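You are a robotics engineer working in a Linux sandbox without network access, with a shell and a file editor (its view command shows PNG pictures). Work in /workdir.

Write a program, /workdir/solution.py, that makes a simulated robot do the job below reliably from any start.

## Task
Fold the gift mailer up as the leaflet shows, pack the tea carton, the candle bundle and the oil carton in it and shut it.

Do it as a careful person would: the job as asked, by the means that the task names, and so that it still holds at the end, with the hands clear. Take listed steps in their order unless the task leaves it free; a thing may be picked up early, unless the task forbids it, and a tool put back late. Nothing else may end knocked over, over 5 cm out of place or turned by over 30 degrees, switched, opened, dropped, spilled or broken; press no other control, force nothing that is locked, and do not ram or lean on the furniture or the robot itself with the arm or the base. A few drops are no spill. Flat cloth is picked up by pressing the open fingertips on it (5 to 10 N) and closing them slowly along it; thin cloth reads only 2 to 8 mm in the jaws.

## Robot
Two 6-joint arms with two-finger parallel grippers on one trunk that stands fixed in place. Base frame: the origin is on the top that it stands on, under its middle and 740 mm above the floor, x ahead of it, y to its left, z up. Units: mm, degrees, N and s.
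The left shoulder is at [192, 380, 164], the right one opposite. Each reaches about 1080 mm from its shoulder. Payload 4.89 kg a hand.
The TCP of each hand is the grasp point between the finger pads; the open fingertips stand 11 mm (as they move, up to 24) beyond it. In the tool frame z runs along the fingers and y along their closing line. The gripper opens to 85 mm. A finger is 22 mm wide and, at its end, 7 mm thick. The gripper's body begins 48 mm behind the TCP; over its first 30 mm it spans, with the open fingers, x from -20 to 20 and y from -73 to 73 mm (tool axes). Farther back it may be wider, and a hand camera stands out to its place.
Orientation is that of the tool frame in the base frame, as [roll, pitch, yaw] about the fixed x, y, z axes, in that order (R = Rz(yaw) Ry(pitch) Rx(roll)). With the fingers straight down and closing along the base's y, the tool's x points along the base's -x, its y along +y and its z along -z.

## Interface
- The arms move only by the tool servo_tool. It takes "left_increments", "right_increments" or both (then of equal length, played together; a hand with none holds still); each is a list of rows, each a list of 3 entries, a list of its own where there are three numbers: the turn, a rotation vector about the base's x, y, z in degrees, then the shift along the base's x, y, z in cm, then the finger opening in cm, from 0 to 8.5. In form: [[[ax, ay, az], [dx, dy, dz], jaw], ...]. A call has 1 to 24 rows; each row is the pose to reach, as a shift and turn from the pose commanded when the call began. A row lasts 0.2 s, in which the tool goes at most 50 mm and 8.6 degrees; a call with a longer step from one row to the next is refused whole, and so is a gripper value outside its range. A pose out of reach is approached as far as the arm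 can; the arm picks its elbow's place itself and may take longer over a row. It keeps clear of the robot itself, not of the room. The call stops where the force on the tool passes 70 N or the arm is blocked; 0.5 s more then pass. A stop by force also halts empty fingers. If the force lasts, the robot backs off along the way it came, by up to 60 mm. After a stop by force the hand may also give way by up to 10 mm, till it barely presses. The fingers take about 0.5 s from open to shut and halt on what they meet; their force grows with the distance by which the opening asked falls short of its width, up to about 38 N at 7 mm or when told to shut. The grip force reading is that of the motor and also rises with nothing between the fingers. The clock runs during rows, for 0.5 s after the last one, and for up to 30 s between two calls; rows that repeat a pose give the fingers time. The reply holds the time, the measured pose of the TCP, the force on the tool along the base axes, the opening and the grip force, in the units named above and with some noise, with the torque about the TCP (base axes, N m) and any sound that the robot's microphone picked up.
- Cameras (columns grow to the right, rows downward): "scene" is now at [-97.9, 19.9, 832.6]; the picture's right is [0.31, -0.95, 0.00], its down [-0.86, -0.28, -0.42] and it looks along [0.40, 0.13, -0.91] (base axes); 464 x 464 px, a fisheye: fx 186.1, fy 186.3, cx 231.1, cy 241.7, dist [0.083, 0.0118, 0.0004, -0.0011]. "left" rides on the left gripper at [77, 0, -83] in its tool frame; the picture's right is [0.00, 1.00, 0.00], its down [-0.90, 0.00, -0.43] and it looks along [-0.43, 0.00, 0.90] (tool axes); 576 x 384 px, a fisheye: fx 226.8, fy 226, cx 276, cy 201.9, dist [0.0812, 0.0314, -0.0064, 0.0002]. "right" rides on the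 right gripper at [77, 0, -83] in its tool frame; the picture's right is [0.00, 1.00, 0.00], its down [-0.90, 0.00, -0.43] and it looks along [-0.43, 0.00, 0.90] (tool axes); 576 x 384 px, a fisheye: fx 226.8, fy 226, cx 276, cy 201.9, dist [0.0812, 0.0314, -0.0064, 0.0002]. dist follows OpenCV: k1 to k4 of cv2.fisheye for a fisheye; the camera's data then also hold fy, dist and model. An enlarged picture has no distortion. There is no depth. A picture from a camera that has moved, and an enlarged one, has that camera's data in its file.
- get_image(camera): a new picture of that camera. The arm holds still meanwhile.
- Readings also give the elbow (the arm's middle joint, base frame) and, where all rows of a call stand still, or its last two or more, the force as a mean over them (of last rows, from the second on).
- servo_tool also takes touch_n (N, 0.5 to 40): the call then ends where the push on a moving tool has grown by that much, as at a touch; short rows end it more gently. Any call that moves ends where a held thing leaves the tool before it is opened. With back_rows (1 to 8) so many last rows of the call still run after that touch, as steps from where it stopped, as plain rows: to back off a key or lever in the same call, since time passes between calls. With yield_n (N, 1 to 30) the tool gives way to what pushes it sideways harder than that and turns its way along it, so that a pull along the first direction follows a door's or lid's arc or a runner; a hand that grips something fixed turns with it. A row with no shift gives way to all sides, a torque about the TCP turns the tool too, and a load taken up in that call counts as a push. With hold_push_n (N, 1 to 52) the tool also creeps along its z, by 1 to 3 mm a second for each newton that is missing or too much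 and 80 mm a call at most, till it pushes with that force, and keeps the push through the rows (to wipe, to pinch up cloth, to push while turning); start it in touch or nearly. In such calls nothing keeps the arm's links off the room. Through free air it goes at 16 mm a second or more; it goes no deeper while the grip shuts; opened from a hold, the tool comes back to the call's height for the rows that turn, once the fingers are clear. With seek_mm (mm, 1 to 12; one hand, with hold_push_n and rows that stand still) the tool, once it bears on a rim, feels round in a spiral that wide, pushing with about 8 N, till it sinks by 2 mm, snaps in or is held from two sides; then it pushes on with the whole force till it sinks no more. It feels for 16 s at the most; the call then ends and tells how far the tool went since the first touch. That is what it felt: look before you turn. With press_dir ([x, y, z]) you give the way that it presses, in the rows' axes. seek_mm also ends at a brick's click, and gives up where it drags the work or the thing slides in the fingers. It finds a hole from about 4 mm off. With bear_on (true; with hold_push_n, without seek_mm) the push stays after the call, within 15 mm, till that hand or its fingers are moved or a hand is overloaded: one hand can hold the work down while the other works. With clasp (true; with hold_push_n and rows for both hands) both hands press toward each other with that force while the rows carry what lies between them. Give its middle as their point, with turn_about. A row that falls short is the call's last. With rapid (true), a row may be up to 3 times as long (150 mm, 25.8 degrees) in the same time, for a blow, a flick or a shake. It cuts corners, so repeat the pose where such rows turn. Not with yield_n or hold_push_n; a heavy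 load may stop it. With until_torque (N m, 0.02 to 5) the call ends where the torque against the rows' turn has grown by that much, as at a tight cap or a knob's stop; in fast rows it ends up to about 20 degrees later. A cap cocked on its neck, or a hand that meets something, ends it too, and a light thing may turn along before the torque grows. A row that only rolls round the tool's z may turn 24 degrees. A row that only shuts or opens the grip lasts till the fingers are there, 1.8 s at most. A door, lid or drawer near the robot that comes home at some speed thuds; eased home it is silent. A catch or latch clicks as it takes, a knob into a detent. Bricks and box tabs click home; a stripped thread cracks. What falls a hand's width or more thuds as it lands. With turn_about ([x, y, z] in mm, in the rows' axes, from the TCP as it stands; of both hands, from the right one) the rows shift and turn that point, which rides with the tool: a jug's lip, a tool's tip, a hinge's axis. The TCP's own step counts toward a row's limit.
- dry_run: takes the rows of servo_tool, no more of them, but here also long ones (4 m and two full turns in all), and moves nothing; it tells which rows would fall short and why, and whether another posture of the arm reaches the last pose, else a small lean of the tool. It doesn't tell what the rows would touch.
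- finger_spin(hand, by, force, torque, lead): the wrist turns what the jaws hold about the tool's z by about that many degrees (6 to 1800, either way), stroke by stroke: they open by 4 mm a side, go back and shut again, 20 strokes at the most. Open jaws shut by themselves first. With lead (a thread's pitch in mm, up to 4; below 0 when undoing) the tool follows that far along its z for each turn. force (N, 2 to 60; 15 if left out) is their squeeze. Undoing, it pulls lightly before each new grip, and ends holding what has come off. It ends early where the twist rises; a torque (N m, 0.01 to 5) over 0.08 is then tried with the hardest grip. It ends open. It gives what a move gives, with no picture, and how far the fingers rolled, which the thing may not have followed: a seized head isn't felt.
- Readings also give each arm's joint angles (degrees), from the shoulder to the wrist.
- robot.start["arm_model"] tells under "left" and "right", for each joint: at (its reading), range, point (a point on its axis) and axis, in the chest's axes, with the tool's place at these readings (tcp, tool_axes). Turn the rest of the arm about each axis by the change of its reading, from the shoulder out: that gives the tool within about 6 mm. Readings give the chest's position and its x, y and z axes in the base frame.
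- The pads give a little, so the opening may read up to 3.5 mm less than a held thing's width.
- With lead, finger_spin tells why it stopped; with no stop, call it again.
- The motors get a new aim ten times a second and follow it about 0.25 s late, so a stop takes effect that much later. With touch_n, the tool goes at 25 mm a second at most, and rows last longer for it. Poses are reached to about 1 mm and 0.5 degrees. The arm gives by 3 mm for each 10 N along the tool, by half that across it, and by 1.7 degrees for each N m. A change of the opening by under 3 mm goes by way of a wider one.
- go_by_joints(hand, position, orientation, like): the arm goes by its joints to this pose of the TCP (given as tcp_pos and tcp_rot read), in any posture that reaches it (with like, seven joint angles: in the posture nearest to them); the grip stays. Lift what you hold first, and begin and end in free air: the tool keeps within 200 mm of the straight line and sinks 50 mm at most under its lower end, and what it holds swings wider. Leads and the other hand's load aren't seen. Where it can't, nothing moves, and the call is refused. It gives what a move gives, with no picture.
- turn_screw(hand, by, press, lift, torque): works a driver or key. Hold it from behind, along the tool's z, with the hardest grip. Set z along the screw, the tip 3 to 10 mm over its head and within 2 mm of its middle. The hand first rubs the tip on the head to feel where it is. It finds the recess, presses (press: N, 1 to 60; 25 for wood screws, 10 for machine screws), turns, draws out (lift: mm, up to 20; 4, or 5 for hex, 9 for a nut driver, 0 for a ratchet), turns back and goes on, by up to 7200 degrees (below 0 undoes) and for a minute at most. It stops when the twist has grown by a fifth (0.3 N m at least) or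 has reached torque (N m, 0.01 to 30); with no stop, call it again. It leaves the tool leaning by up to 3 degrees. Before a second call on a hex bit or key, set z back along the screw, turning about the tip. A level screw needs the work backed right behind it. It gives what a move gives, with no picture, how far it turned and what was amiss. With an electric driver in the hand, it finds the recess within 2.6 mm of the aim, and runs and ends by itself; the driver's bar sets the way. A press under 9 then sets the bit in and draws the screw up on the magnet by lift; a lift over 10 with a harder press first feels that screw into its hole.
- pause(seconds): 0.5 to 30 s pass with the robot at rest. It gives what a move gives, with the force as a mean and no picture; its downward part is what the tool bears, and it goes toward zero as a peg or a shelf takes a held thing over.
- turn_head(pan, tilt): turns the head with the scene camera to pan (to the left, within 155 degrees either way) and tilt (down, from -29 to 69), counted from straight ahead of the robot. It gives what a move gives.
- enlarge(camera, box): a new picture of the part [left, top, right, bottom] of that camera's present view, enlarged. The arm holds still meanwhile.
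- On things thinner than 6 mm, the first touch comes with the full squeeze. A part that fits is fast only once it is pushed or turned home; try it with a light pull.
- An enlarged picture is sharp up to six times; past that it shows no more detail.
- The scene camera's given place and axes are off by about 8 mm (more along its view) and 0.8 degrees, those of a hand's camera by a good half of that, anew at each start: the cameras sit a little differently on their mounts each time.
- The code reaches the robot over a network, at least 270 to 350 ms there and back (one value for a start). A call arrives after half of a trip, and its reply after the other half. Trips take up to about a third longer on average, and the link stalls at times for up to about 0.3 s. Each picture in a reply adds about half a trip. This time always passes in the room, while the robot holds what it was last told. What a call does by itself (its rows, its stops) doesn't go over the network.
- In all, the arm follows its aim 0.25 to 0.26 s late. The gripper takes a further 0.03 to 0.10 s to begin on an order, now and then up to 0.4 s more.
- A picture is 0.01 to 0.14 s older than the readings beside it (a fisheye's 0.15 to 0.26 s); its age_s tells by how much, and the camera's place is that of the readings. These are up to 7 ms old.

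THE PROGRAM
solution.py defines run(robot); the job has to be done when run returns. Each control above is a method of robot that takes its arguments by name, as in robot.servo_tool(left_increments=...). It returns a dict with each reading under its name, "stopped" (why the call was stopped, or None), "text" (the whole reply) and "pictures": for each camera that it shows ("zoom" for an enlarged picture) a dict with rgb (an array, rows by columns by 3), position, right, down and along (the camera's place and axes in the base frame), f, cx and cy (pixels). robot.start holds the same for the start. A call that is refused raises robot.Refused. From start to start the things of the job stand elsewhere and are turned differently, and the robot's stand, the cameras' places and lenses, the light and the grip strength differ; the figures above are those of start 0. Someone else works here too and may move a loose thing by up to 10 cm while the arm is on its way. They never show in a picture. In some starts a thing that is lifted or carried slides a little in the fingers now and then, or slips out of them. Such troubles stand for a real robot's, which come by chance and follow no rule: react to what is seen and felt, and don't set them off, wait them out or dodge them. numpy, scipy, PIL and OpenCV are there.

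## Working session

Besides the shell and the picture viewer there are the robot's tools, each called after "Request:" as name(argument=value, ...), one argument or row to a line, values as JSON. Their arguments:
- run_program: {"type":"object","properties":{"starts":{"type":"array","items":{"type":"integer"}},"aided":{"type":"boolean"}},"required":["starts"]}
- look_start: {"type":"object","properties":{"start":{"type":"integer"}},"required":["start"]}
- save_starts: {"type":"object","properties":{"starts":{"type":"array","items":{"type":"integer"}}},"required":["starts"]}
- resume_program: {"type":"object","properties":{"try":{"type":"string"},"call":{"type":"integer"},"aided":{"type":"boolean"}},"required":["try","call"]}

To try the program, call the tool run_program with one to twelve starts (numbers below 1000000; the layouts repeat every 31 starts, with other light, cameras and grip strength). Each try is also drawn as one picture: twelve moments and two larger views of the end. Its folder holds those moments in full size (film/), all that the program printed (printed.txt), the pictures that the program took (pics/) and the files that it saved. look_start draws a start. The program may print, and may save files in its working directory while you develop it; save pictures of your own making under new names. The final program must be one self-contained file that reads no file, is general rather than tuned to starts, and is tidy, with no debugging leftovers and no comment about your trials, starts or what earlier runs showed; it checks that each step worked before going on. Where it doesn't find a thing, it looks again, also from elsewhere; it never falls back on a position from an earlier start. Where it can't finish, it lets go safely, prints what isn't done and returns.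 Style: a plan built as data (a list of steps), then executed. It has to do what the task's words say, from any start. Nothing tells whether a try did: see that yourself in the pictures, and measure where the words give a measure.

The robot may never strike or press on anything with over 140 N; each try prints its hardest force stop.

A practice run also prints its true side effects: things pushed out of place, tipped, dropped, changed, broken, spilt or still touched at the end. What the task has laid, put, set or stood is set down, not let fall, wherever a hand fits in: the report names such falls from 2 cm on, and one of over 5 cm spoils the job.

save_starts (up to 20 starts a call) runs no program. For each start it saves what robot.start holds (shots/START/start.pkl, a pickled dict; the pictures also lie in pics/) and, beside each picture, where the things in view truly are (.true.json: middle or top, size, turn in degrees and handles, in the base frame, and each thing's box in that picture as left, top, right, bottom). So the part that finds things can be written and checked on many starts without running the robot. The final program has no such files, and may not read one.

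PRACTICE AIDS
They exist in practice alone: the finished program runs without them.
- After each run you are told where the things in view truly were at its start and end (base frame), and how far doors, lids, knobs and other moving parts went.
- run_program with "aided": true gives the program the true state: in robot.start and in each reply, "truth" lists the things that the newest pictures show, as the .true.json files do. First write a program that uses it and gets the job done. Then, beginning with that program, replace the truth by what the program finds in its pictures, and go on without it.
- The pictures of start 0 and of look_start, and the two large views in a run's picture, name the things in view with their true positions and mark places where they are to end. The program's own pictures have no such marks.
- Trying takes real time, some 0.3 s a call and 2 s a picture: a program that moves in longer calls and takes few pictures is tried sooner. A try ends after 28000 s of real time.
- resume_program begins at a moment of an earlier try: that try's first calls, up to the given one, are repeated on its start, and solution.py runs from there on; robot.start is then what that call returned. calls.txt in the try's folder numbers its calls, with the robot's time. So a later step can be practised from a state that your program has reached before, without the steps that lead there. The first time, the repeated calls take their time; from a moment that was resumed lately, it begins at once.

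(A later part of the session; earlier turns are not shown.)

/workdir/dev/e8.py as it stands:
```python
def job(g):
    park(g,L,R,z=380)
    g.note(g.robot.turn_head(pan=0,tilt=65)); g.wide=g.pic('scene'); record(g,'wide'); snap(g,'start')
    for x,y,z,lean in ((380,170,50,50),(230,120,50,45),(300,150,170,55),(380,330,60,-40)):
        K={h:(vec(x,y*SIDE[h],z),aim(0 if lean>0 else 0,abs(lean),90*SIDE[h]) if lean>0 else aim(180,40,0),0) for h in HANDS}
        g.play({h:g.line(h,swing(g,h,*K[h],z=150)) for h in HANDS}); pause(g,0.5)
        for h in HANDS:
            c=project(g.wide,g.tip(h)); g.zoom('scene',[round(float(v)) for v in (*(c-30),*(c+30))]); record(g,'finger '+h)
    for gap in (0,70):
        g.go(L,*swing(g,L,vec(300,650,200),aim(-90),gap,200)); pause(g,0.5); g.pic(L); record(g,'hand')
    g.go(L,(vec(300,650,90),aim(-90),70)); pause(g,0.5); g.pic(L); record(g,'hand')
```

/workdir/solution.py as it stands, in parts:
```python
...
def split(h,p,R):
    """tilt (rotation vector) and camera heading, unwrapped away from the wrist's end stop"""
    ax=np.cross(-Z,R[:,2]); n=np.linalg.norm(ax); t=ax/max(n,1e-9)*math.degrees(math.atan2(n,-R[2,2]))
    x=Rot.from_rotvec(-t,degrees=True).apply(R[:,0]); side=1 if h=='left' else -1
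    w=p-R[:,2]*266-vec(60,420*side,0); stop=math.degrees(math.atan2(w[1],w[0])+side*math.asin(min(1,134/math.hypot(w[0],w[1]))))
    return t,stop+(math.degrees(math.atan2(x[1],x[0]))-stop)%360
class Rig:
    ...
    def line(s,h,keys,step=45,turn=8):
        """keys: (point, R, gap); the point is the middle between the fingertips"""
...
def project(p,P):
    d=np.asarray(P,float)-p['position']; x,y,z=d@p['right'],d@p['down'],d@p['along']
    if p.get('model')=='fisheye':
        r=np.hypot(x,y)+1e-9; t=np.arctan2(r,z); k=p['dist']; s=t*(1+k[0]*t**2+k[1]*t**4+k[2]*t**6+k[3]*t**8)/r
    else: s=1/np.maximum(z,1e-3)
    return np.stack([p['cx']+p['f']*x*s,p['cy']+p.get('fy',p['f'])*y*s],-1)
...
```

View /tmp/s.png

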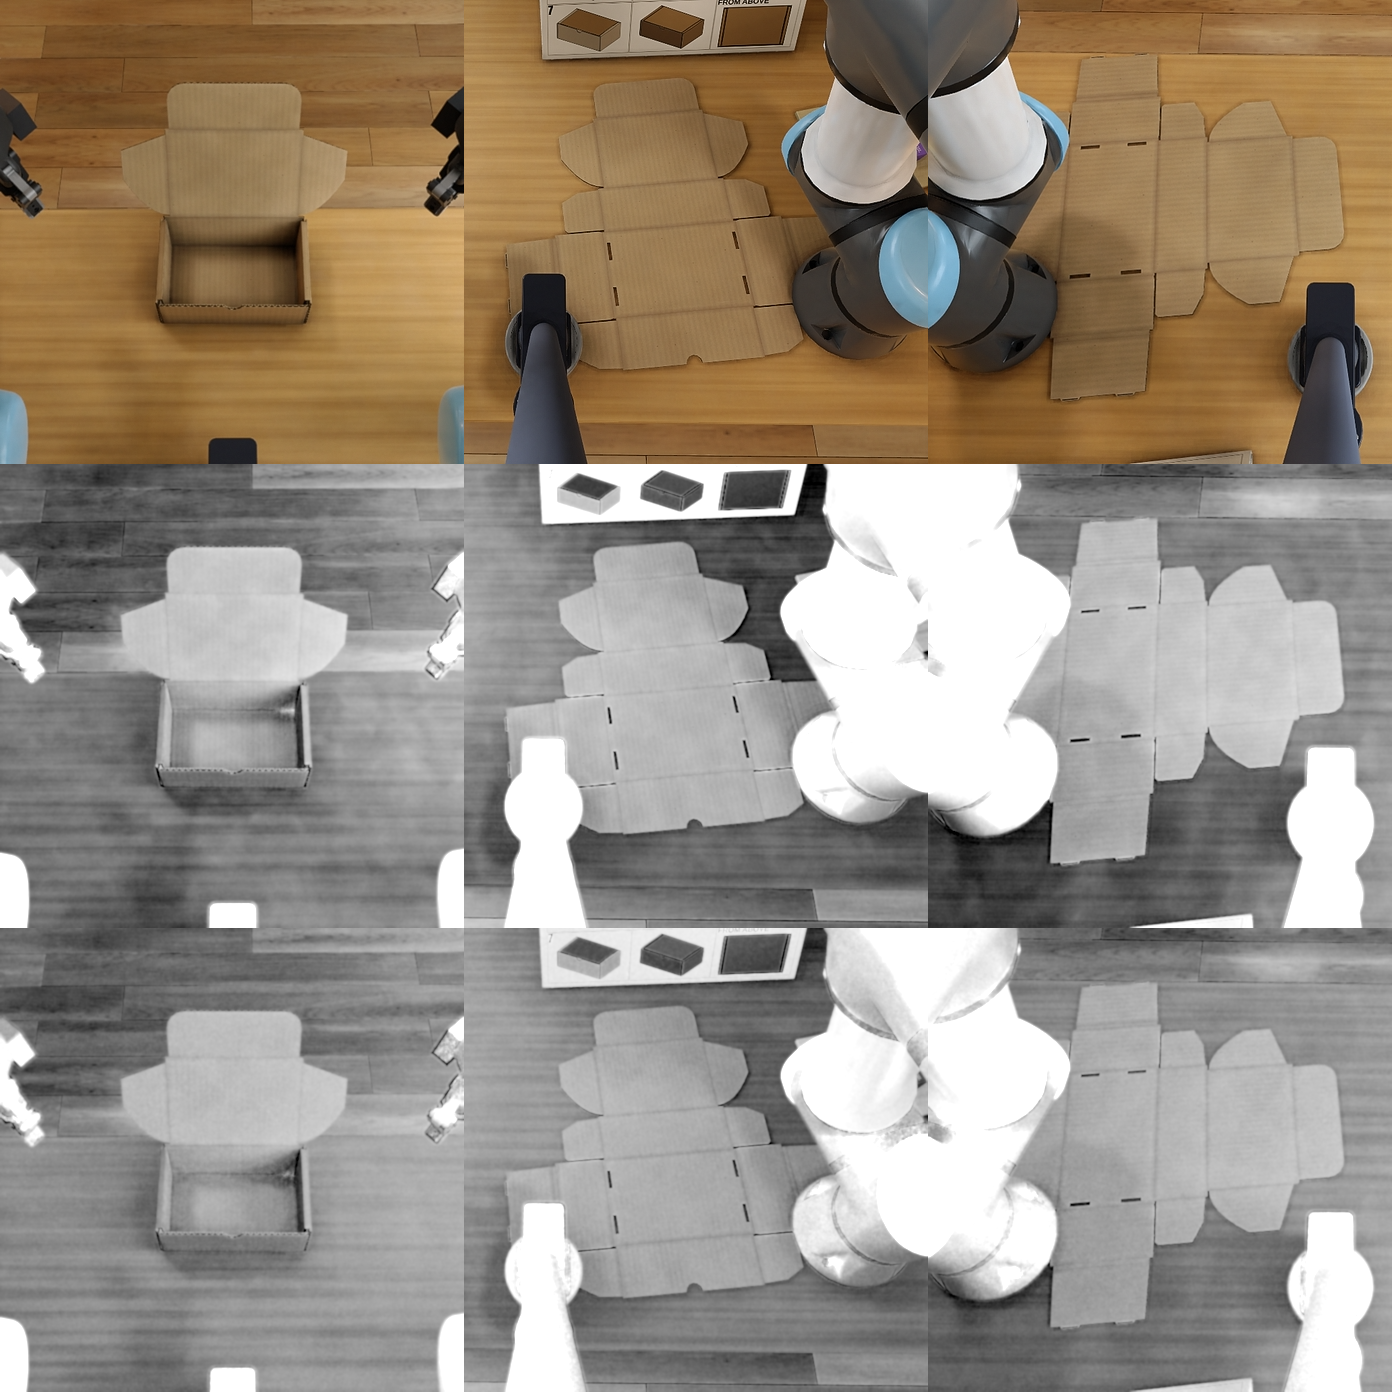

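```bash
cd /workdir; sed -i 's/^        for h in HANDS:$/        for h in HANDS if g.wide is not None else ():/' dev/e8.py; ./mk.sh dev/lib1.py dev/ops.py dev/startops.py dev/lidops.py dev/e4.py dev/pack.py dev/e8.py; python3 mock.py 5;python3 mock.py 9
```

```text
   !! call 5: left joint5 -2, right joint5 -2 {'left': [3.0, -10.0, 141.0, 134.0, 44.0, 44.0], 'right': [3.0, -10.0, 141.0, 134.0, 44.0, 44.0]}
   !! call 8: left elbow -7, right elbow -7, left joint2 -2, right joint2 -2, left.w2-own up -4, right.w2-own up -4, left.w2-own sh -2, right.w2-own sh -2 {'left': [-7.0, -32.0, 166.0, 127.0, 45.0, 162.0], 'right': [-7.0, -32.0, 166.0, 127.0, 45.0, 162.0]}
   !! call 9: left elbow -7, left joint2 -2, right elbow -7, right joint2 -2, left.w2-own sh -6, left.w2-own up -7, right.w2-own sh -6, right.w2-own up -7 {'left': [-8.0, -33.0, 166.0, 126.0, 46.0, 169.0], 'right': [-8.0, -33.0, 166.0, 126.0, 46.0, 169.0]}
   !! call 10: left elbow -3, left joint2 2, right elbow -3, right joint2 2, left.up-wall -303, left.el-wall -303, left.fo-wall -293, left.w2-own sh 17, left.w2-own up 19, right.up-wall -302, right.el-wall -302, right.fo-wall -292, right.w2-own sh 17, right.w2-own up 19 {'left': [4.0, -23.0, 152.0, 133.0, 45.0, 10.0], 'right': [4.0, -23.0, 152.0, 133.0, 45.0, 10.0]}

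{'left': [-68.0, -16.0, 141.0, 125.0, 90.0, 22.0], 'right': [-5.0, 14.0, 116.0, 90.0, 93.0, -4.0]}
   !! call 5: left joint5 -2, right joint5 -2 {'left': [3.0, -10.0, 141.0, 134.0, 44.0, 44.0], 'right': [3.0, -10.0, 141.0, 134.0, 44.0, 44.0]}
   !! call 8: left elbow -7, right elbow -7, left joint2 -2, right joint2 -2, left.w2-own up -4, right.w2-own up -4, left.w2-own sh -2, right.w2-own sh -2 {'left': [-7.0, -32.0, 166.0, 127.0, 45.0, 162.0], 'right': [-7.0, -32.0, 166.0, 127.0, 45.0, 162.0]}
   !! call 9: left elbow -7, left joint2 -2, right elbow -7, right joint2 -2, left.w2-own sh -6, left.w2-own up -7, right.w2-own sh -6, right.w2-own up -7 {'left': [-8.0, -33.0, 166.0, 126.0, 46.0, 169.0], 'right': [-8.0, -33.0, 166.0, 126.0, 46.0, 169.0]}
   !! call 10: left elbow -3, left joint2 2, right elbow -3, right joint2 2, left.up-wall -303, left.el-wall -303, left.fo-wall -293, left.w2-own sh 17, left.w2-own up 19, right.up-wall -302, right.el-wall -302, right.fo-wall -292, right.w2-own sh 17, right.w2-own up 19 {'left': [4.0, -23.0, 152.0, 133.0, 45.0, 10.0], 'right': [4.0, -23.0, 152.0, 133.0, 45.0, 10.0]}

{'left': [-68.0, -16.0, 141.0, 125.0, 90.0, 22.0], 'right': [-5.0, 14.0, 116.0, 90.0, 93.0, -4.0]}
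```

Request:
run_program(
  starts=[5,9,13],
  aided=true,
)

```text
start 5: the program ran to its end; ended at 91 s after 40 calls; force stops 0; side effects: none; picture: runs/066_start5/film.png
truly, at the start (base frame, mm): gift mailer middle [247.0, 394.0, 2.0], turned 96.0 degrees; tea carton middle [161.0, 732.0, 18.0], turned 86.0 degrees; gift mailer inside top [243.0, 394.0, 3.0], turned 96.0 degrees; candle bundle middle [320.0, 716.0, 18.0], turned 81.0 degrees; oil carton middle [240.0, 724.0, 20.0], turned 86.0 degrees; order board middle [245.0, 723.0, 4.0], turned 84.0 degrees; gift mailer left inner wall middle [269.0, 189.0, 2.0], turned to 0.0 degrees (shut 90.0, open 0.0); gift mailer left front ear middle [354.0, 282.0, 2.0], turned to -0.0 degrees (shut 90.0, open 0.0); gift mailer left wall top middle [265.0, 225.0, 2.0], turned to 0.0 degrees (shut 90.0, open 0.0); gift mailer left outer wall middle [261.0, 263.0, 2.0], turned to 0.0 degrees (shut 90.0, open 0.0); gift mailer right inner wall middle [226.0, 600.0, 2.0], turned to 0.0 degrees (shut 90.0, open 0.0)
truly, at the end (base frame, mm): gift mailer middle [247.0, 394.0, 2.0], turned 96.0 degrees; tea carton middle [161.0, 732.0, 18.0], turned 86.0 degrees; candle bundle middle [320.0, 716.0, 18.0], turned 81.0 degrees; oil carton middle [240.0, 724.0, 20.0], turned 86.0 degrees; order board middle [245.0, 723.0, 4.0], turned 84.0 degrees; gift mailer right inner wall middle [226.0, 600.0, 2.0], turned to 0.0 degrees (shut 90.0, open 0.0); gift mailer right wall top middle [230.0, 563.0, 2.0], turned to 0.0 degrees (shut 90.0, open 0.0); gift mailer right front ear middle [328.0, 526.0, 2.0], turned to -0.0 degrees (shut 90.0, open 0.0); gift mailer right outer wall middle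 [234.0, 526.0, 2.0], turned to 0.0 degrees (shut 90.0, open 0.0); gift mailer right back ear middle [141.0, 506.0, 2.0], turned to 0.0 degrees (shut 90.0, open 0.0); gift mailer front wall middle [342.0, 404.0, 2.0], turned to 0.0 degrees (shut 90.0, open 0.0); gift mailer right lid wing middle [47.0, 486.0, 2.0], turned to 0.0 degrees (shut 90.0, open 0.0); gift mailer back wall middle [152.0, 384.0, 2.0], turned to -0.0 degrees (shut 90.0, open 0.0); gift mailer lid middle [59.0, 375.0, 2.0], turned to -0.0 degrees (shut 90.0, open 0.0); gift mailer left front ear middle [354.0, 282.0, 2.0], turned to -0.0 degrees (shut 90.0, open 0.0); gift mailer left outer wall middle [261.0, 263.0, 2.0], turned to 0.0 degrees (shut 90.0, open 0.0)
truly, parts that move: gift mailer left inner wall turns from 90 (shut) to 0 (open) degrees: 0 at the start, 0 to 0 on the way, 0 at the end; gift mailer left front ear turns from 90 (shut) to 0 (open) degrees: -0 at the start, -0 to -0 on the way, -0 at the end; gift mailer left wall top turns from 90 (shut) to 0 (open) degrees: 0 at the start, 0 to 0 on the way, 0 at the end; gift mailer left outer wall turns from 90 (shut) to 0 (open) degrees: 0 at the start, 0 to 0 on the way, 0 at the end; gift mailer right inner wall turns from 90 (shut) to 0 (open) degrees: 0 at the start, 0 to 0 on the way, 0 at the end; gift mailer right wall top turns from 90 (shut) to 0 (open) degrees: 0 at the start, 0 to 0 on the way, 0 at the end; gift mailer right front ear turns from 90 (shut) to 0 (open) degrees: -0 at the start, -0 to -0 on the way, -0 at the end; gift mailer right outer wall turns from 90 (shut) to 0 (open) degrees: 0 at the start, 0 to 0 on the way, 0 at the end
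SHORT left hand out of reach, approached as far as the arm can row 6 (row 6: joint 6 at its end (1 is at the shoulder); short by 6.0 mm and 0.0 degrees)
SHORT right hand out of reach, approached as far as the arm can row 6 (row 6: joint 6 at its end (1 is at the shoulder); short by 4.0 mm and 0.0 degrees)
SHORT left hand out of reach, approached as far as the arm can row 9 (row 9: joint 6 at its end (1 is at the shoulder); short by 4.0 mm and 8.0 degrees)
SHORT right hand out of reach, approached as far as the arm can row 9 (row 9: joint 6 at its end (1 is at the shoulder); short by 2.0 mm and 8.0 degrees)
SHORT left hand out of reach, approached as far as the arm can row 1 (row 1: joint 6 at its end (1 is at the shoulder); short by 3.0 mm and 7.0 degrees)
SHORT right hand out of reach, approached as far as the arm can row 1 (row 1: joint 6 at its end (1 is at the shoulder); short by 4.0 mm and 7.0 degrees)

start 9: the program ran to its end; ended at 92 s after 40 calls; force stops 0; side effects: none; picture: runs/066_start9/film.png
truly, at the start (base frame, mm): gift mailer middle [332.0, 233.0, 2.0], turned 114.0 degrees; tea carton middle [236.0, 669.0, 18.0], turned 79.0 degrees; gift mailer inside top [328.0, 232.0, 3.0], turned 114.0 degrees; candle bundle middle [392.0, 634.0, 18.0], turned 74.0 degrees; oil carton middle [314.0, 652.0, 20.0], turned 79.0 degrees; gift mailer left inner wall middle [416.0, 45.0, 2.0], turned to 0.0 degrees (shut 90.0, open 0.0); gift mailer left wall top middle [401.0, 78.0, 2.0], turned to 0.0 degrees (shut 90.0, open 0.0); gift mailer left outer wall middle [386.0, 112.0, 2.0], turned to 0.0 degrees (shut 90.0, open 0.0); gift mailer left front ear middle [468.0, 160.0, 2.0], turned to -0.0 degrees (shut 90.0, open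 0.0); gift mailer left back ear middle [296.0, 83.0, 2.0], turned to 0.0 degrees (shut 90.0, open 0.0); gift mailer front wall middle [418.0, 272.0, 2.0], turned to 0.0 degrees (shut 90.0, open 0.0); gift mailer left lid wing middle [204.0, 53.0, 2.0], turned to 0.0 degrees (shut 90.0, open 0.0); gift mailer back wall middle [244.0, 194.0, 2.0], turned to -0.0 degrees (shut 90.0, open 0.0); order board middle [319.0, 651.0, 4.0], turned 77.0 degrees; gift mailer lid middle [159.0, 155.0, 2.0], turned to 0.0 degrees (shut 90.0, open 0.0)
truly, at the end (base frame, mm): gift mailer middle [332.0, 233.0, 2.0], turned 114.0 degrees; tea carton middle [236.0, 669.0, 18.0], turned 79.0 degrees; gift mailer inside top [328.0, 232.0, 3.0], turned 114.0 degrees; candle bundle middle [392.0, 634.0, 18.0], turned 74.0 degrees; oil carton middle [314.0, 652.0, 20.0], turned 79.0 degrees; order board middle [319.0, 651.0, 4.0], turned 77.0 degrees; gift mailer right inner wall middle [247.0, 422.0, 2.0], turned to 0.0 degrees (shut 90.0, open 0.0); gift mailer right front ear middle [367.0, 384.0, 2.0], turned to -0.0 degrees (shut 90.0, open 0.0); gift mailer right outer wall middle [277.0, 354.0, 2.0], turned to 0.0 degrees (shut 90.0, open 0.0); gift mailer right back ear middle [195.0, 306.0, 2.0], turned to 0.0 degrees (shut 90.0, open 0.0); gift mailer left inner wall middle [416.0, 45.0, 2.0], turned to 0.0 degrees (shut 90.0, open 0.0); gift mailer front wall middle [418.0, 272.0, 2.0], turned to 0.0 degrees (shut 90.0, open 0.0); gift mailer left wall top middle [401.0, 78.0, 2.0], turned to 0.0 degrees (shut 90.0, open 0.0); gift mailer left back ear middle [296.0, 83.0, 2.0], turned to 0.0 degrees (shut 90.0, open 0.0); gift mailer left lid wing middle [204.0, 53.0, 2.0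], turned to 0.0 degrees (shut 90.0, open 0.0); gift mailer right lid wing middle [112.0, 258.0, 2.0], turned to 0.0 degrees (shut 90.0, open 0.0)
truly, parts that move: gift mailer left inner wall turns from 90 (shut) to 0 (open) degrees: 0 at the start, 0 to 0 on the way, 0 at the end; gift mailer left wall top turns from 90 (shut) to 0 (open) degrees: 0 at the start, 0 to 0 on the way, 0 at the end; gift mailer left outer wall turns from 90 (shut) to 0 (open) degrees: 0 at the start, 0 to 0 on the way, 0 at the end; gift mailer left front ear turns from 90 (shut) to 0 (open) degrees: -0 at the start, -0 to -0 on the way, -0 at the end; gift mailer left back ear turns from 90 (shut) to 0 (open) degrees: 0 at the start, 0 to 0 on the way, 0 at the end; gift mailer front wall turns from 90 (shut) to 0 (open) degrees: 0 at the start, 0 to 0 on the way, 0 at the end; gift mailer left lid wing turns from 90 (shut) to 0 (open) degrees: 0 at the start, 0 to 0 on the way, 0 at the end; gift mailer back wall turns from 90 (shut) to 0 (open) degrees: -0 at the start, -0 to -0 on the way, -0 at the end
SHORT left hand out of reach, approached as far as the arm can row 6 (row 6: joint 6 at its end (1 is at the shoulder); short by 6.0 mm and 0.0 degrees)
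SHORT right hand out of reach, approached as far as the arm can row 6 (row 6: joint 6 at its end (1 is at the shoulder); short by 6.0 mm and 0.0 degrees)
SHORT left hand out of reach, approached as far as the arm can row 9 (row 9: joint 6 at its end (1 is at the shoulder); short by 3.0 mm and 8.0 degrees)
SHORT right hand out of reach, approached as far as the arm can row 9 (row 9: joint 6 at its end (1 is at the shoulder); short by 3.0 mm and 7.0 degrees)
SHORT left hand out of reach, approached as far as the arm can row 1 (row 1: joint 6 at its end (1 is at the shoulder); short by 3.0 mm and 7.0 degrees)
SHORT right hand out of reach, approached as far as the arm can row 1 (row 1: joint 6 at its end (1 is at the shoulder); short by 3.0 mm and 7.0 degrees)

start 13: the program ran to its end; ended at 92 s after 39 calls; force stops 0; side effects: none; picture: runs/066_start13/film.png
truly, at the start (base frame, mm): gift mailer middle [272.0, 354.0, 2.0], turned 108.0 degrees; tea carton middle [129.0, 712.0, 18.0], turned 84.0 degrees; gift mailer inside top [268.0, 353.0, 3.0], turned 108.0 degrees; candle bundle middle [287.0, 690.0, 18.0], turned 79.0 degrees; oil carton middle [208.0, 701.0, 20.0], turned 84.0 degrees; gift mailer left inner wall middle [335.0, 157.0, 2.0], turned to 0.0 degrees (shut 90.0, open 0.0); gift mailer left wall top middle [324.0, 192.0, 2.0], turned to 0.0 degrees (shut 90.0, open 0.0); gift mailer left front ear middle [399.0, 266.0, 2.0], turned to -0.0 degrees (shut 90.0, open 0.0); gift mailer left outer wall middle [313.0, 228.0, 2.0], turned to 0.0 degrees (shut 90.0, open 0.0); gift mailer left back ear middle [220.0, 209.0, 2.0], turned to 0.0 degrees (shut 90.0, open 0.0); order board middle [213.0, 700.0, 4.0], turned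 82.0 degrees; gift mailer front wall middle [363.0, 383.0, 2.0], turned to 0.0 degrees (shut 90.0, open 0.0); gift mailer left lid wing middle [126.0, 189.0, 2.0], turned to 0.0 degrees (shut 90.0, open 0.0); gift mailer back wall middle [181.0, 325.0, 2.0], turned to -0.0 degrees (shut 90.0, open 0.0)
truly, at the end (base frame, mm): gift mailer middle [272.0, 354.0, 2.0], turned 108.0 degrees; tea carton middle [129.0, 712.0, 18.0], turned 84.0 degrees; gift mailer inside top [268.0, 353.0, 3.0], turned 108.0 degrees; candle bundle middle [287.0, 690.0, 18.0], turned 79.0 degrees; oil carton middle [208.0, 701.0, 20.0], turned 84.0 degrees; order board middle [213.0, 700.0, 4.0], turned 82.0 degrees; gift mailer right inner wall middle [209.0, 551.0, 2.0], turned to 0.0 degrees (shut 90.0, open 0.0); gift mailer right front ear middle [325.0, 499.0, 2.0], turned to -0.0 degrees (shut 90.0, open 0.0); gift mailer right wall top middle [220.0, 516.0, 2.0], turned to 0.0 degrees (shut 90.0, open 0.0); gift mailer right outer wall middle [232.0, 480.0, 2.0], turned to 0.0 degrees (shut 90.0, open 0.0); gift mailer right back ear middle [145.0, 442.0, 2.0], turned to 0.0 degrees (shut 90.0, open 0.0); gift mailer front wall middle [363.0, 383.0, 2.0], turned to 0.0 degrees (shut 90.0, open 0.0); gift mailer back wall middle [181.0, 325.0, 2.0], turned to -0.0 degrees (shut 90.0, open 0.0); gift mailer left front ear middle [399.0, 266.0, 2.0], turned to -0.0 degrees (shut 90.0, open 0.0); gift mailer lid middle [92.0, 296.0, 2.0], turned to -0.0 degrees (shut 90.0, open 0.0); gift mailer left outer wall middle [313.0, 228.0, 2.0], turned to 0.0 degrees (shut 90.0, open 0.0)
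truly, parts that move: gift mailer left inner wall turns from 90 (shut) to 0 (open) degrees: 0 at the start, 0 to 0 on the way, 0 at the end; gift mailer left wall top turns from 90 (shut) to 0 (open) degrees: 0 at the start, 0 to 0 on the way, 0 at the end; gift mailer left front ear turns from 90 (shut) to 0 (open) degrees: -0 at the start, -0 to -0 on the way, -0 at the end; gift mailer left outer wall turns from 90 (shut) to 0 (open) degrees: 0 at the start, 0 to 0 on the way, 0 at the end; gift mailer left back ear turns from 90 (shut) to 0 (open) degrees: 0 at the start, 0 to 0 on the way, 0 at the end; gift mailer front wall turns from 90 (shut) to 0 (open) degrees: 0 at the start, 0 to 0 on the way, 0 at the end; gift mailer left lid wing turns from 90 (shut) to 0 (open) degrees: 0 at the start, 0 to 0 on the way, 0 at the end; gift mailer back wall turns from 90 (shut) to 0 (open) degrees: -0 at the start, -0 to -0 on the way, -0 at the end
SHORT left hand out of reach, approached as far as the arm can row 6 (row 6: joint 6 at its end (1 is at the shoulder); short by 7.0 mm and 0.0 degrees)
SHORT left hand out of reach, approached as far as the arm can row 9 (row 9: joint 6 at its end (1 is at the shoulder); short by 3.0 mm and 8.0 degrees)
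SHORT right hand out of reach, approached as far as the arm can row 9 (row 9: joint 6 at its end (1 is at the shoulder); short by 4.0 mm and 10.0 degrees)
SHORT left hand out of reach, approached as far as the arm can row 1 (row 1: joint 6 at its end (1 is at the shoulder); short by 3.0 mm and 7.0 degrees)
SHORT right hand out of reach, approached as far as the arm can row 1 (row 1: joint 6 at its end (1 is at the shoulder); short by 3.0 mm and 7.0 degrees)
```

```bash
cd /workdir; cat > dev/data.py <<'E'
import glob,json,numpy as np,os
from PIL import Image
def load(path):
    p={k:(np.array(v) if isinstance(v,list) else v) for k,v in json.load(open(path[:-4]+'.json')).items()}
    p['rgb']=np.array(Image.open(path).convert('RGB')); p['path']=path; return p
def shots(run):
    """(picture, snap) pairs, matched from the end"""
    d=f'/workdir/runs/{run}'; S=[json.load(open(f)) for f in sorted(glob.glob(d+'/snap_*.json'))]
    P=[f for f in sorted(glob.glob(d+'/pics/*.png')) if not os.path.basename(f).startswith('000')]
    kind=lambda s:'scene' if s['tag']=='wide' else ('left','right') if s['tag'] in('calib','hand') else 'zoom'
    out=[]
    for s in S[::-1]:
        while P and os.path.basename(P[-1])[4:-4] not in kind(s): P.pop()
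        if P: out.append((load(P.pop()),s))
    return out[::-1]
E
python3 - <<'E'
import sys; sys.path.insert(0,'/workdir/dev'); sys.path.insert(0,'/workdir')
from data import *
import cv2
from solution import *
D=[x for x in shots('066_start5') if x[1]['tag'].startswith('finger')]
S=np.zeros((464*2,464*4,3),np.uint8)
for i,(p,s) in enumerate(D):
    h=s['tag'].split()[1]; T=np.array(s['read'][h+'_tcp_pos']); Rr=Rot.from_euler('xyz',s['read'][h+'_tcp_rot'],degrees=True).as_matrix()
    a=p['rgb'].copy()
    C=np.array([[x,y,z] for x in(-11,11) for y in(-7.5,7.5) for z in(23.9,-14)])
    uv=project(p,T+C@Rr.T)
    for j in range(8):
        for k in range(j):
            if (C[j]!=C[k]).sum()==1: cv2.line(a,tuple(uv[j].astype(int)),tuple(uv[k].astype(int)),(0,255,0),1)
    S[464*(i//4):464*(i//4+1),464*(i%4):464*(i%4+1)]=a; print(p['f'])
Image.fromarray(S).save('/tmp/s.png')
D=[x for x in shots('066_start5')+shots('066_start9') if x[1]['tag']=='hand']
Image.fromarray(np.vstack([np.hstack([p['rgb'] for p,s in D[i:i+3]]) for i in (0,3)])).save('/tmp/s2.png')
E
```

```text
1363.2
1368.2
1393.8
1393.8
1336.3
1365.7
1259.4
1265.8
```

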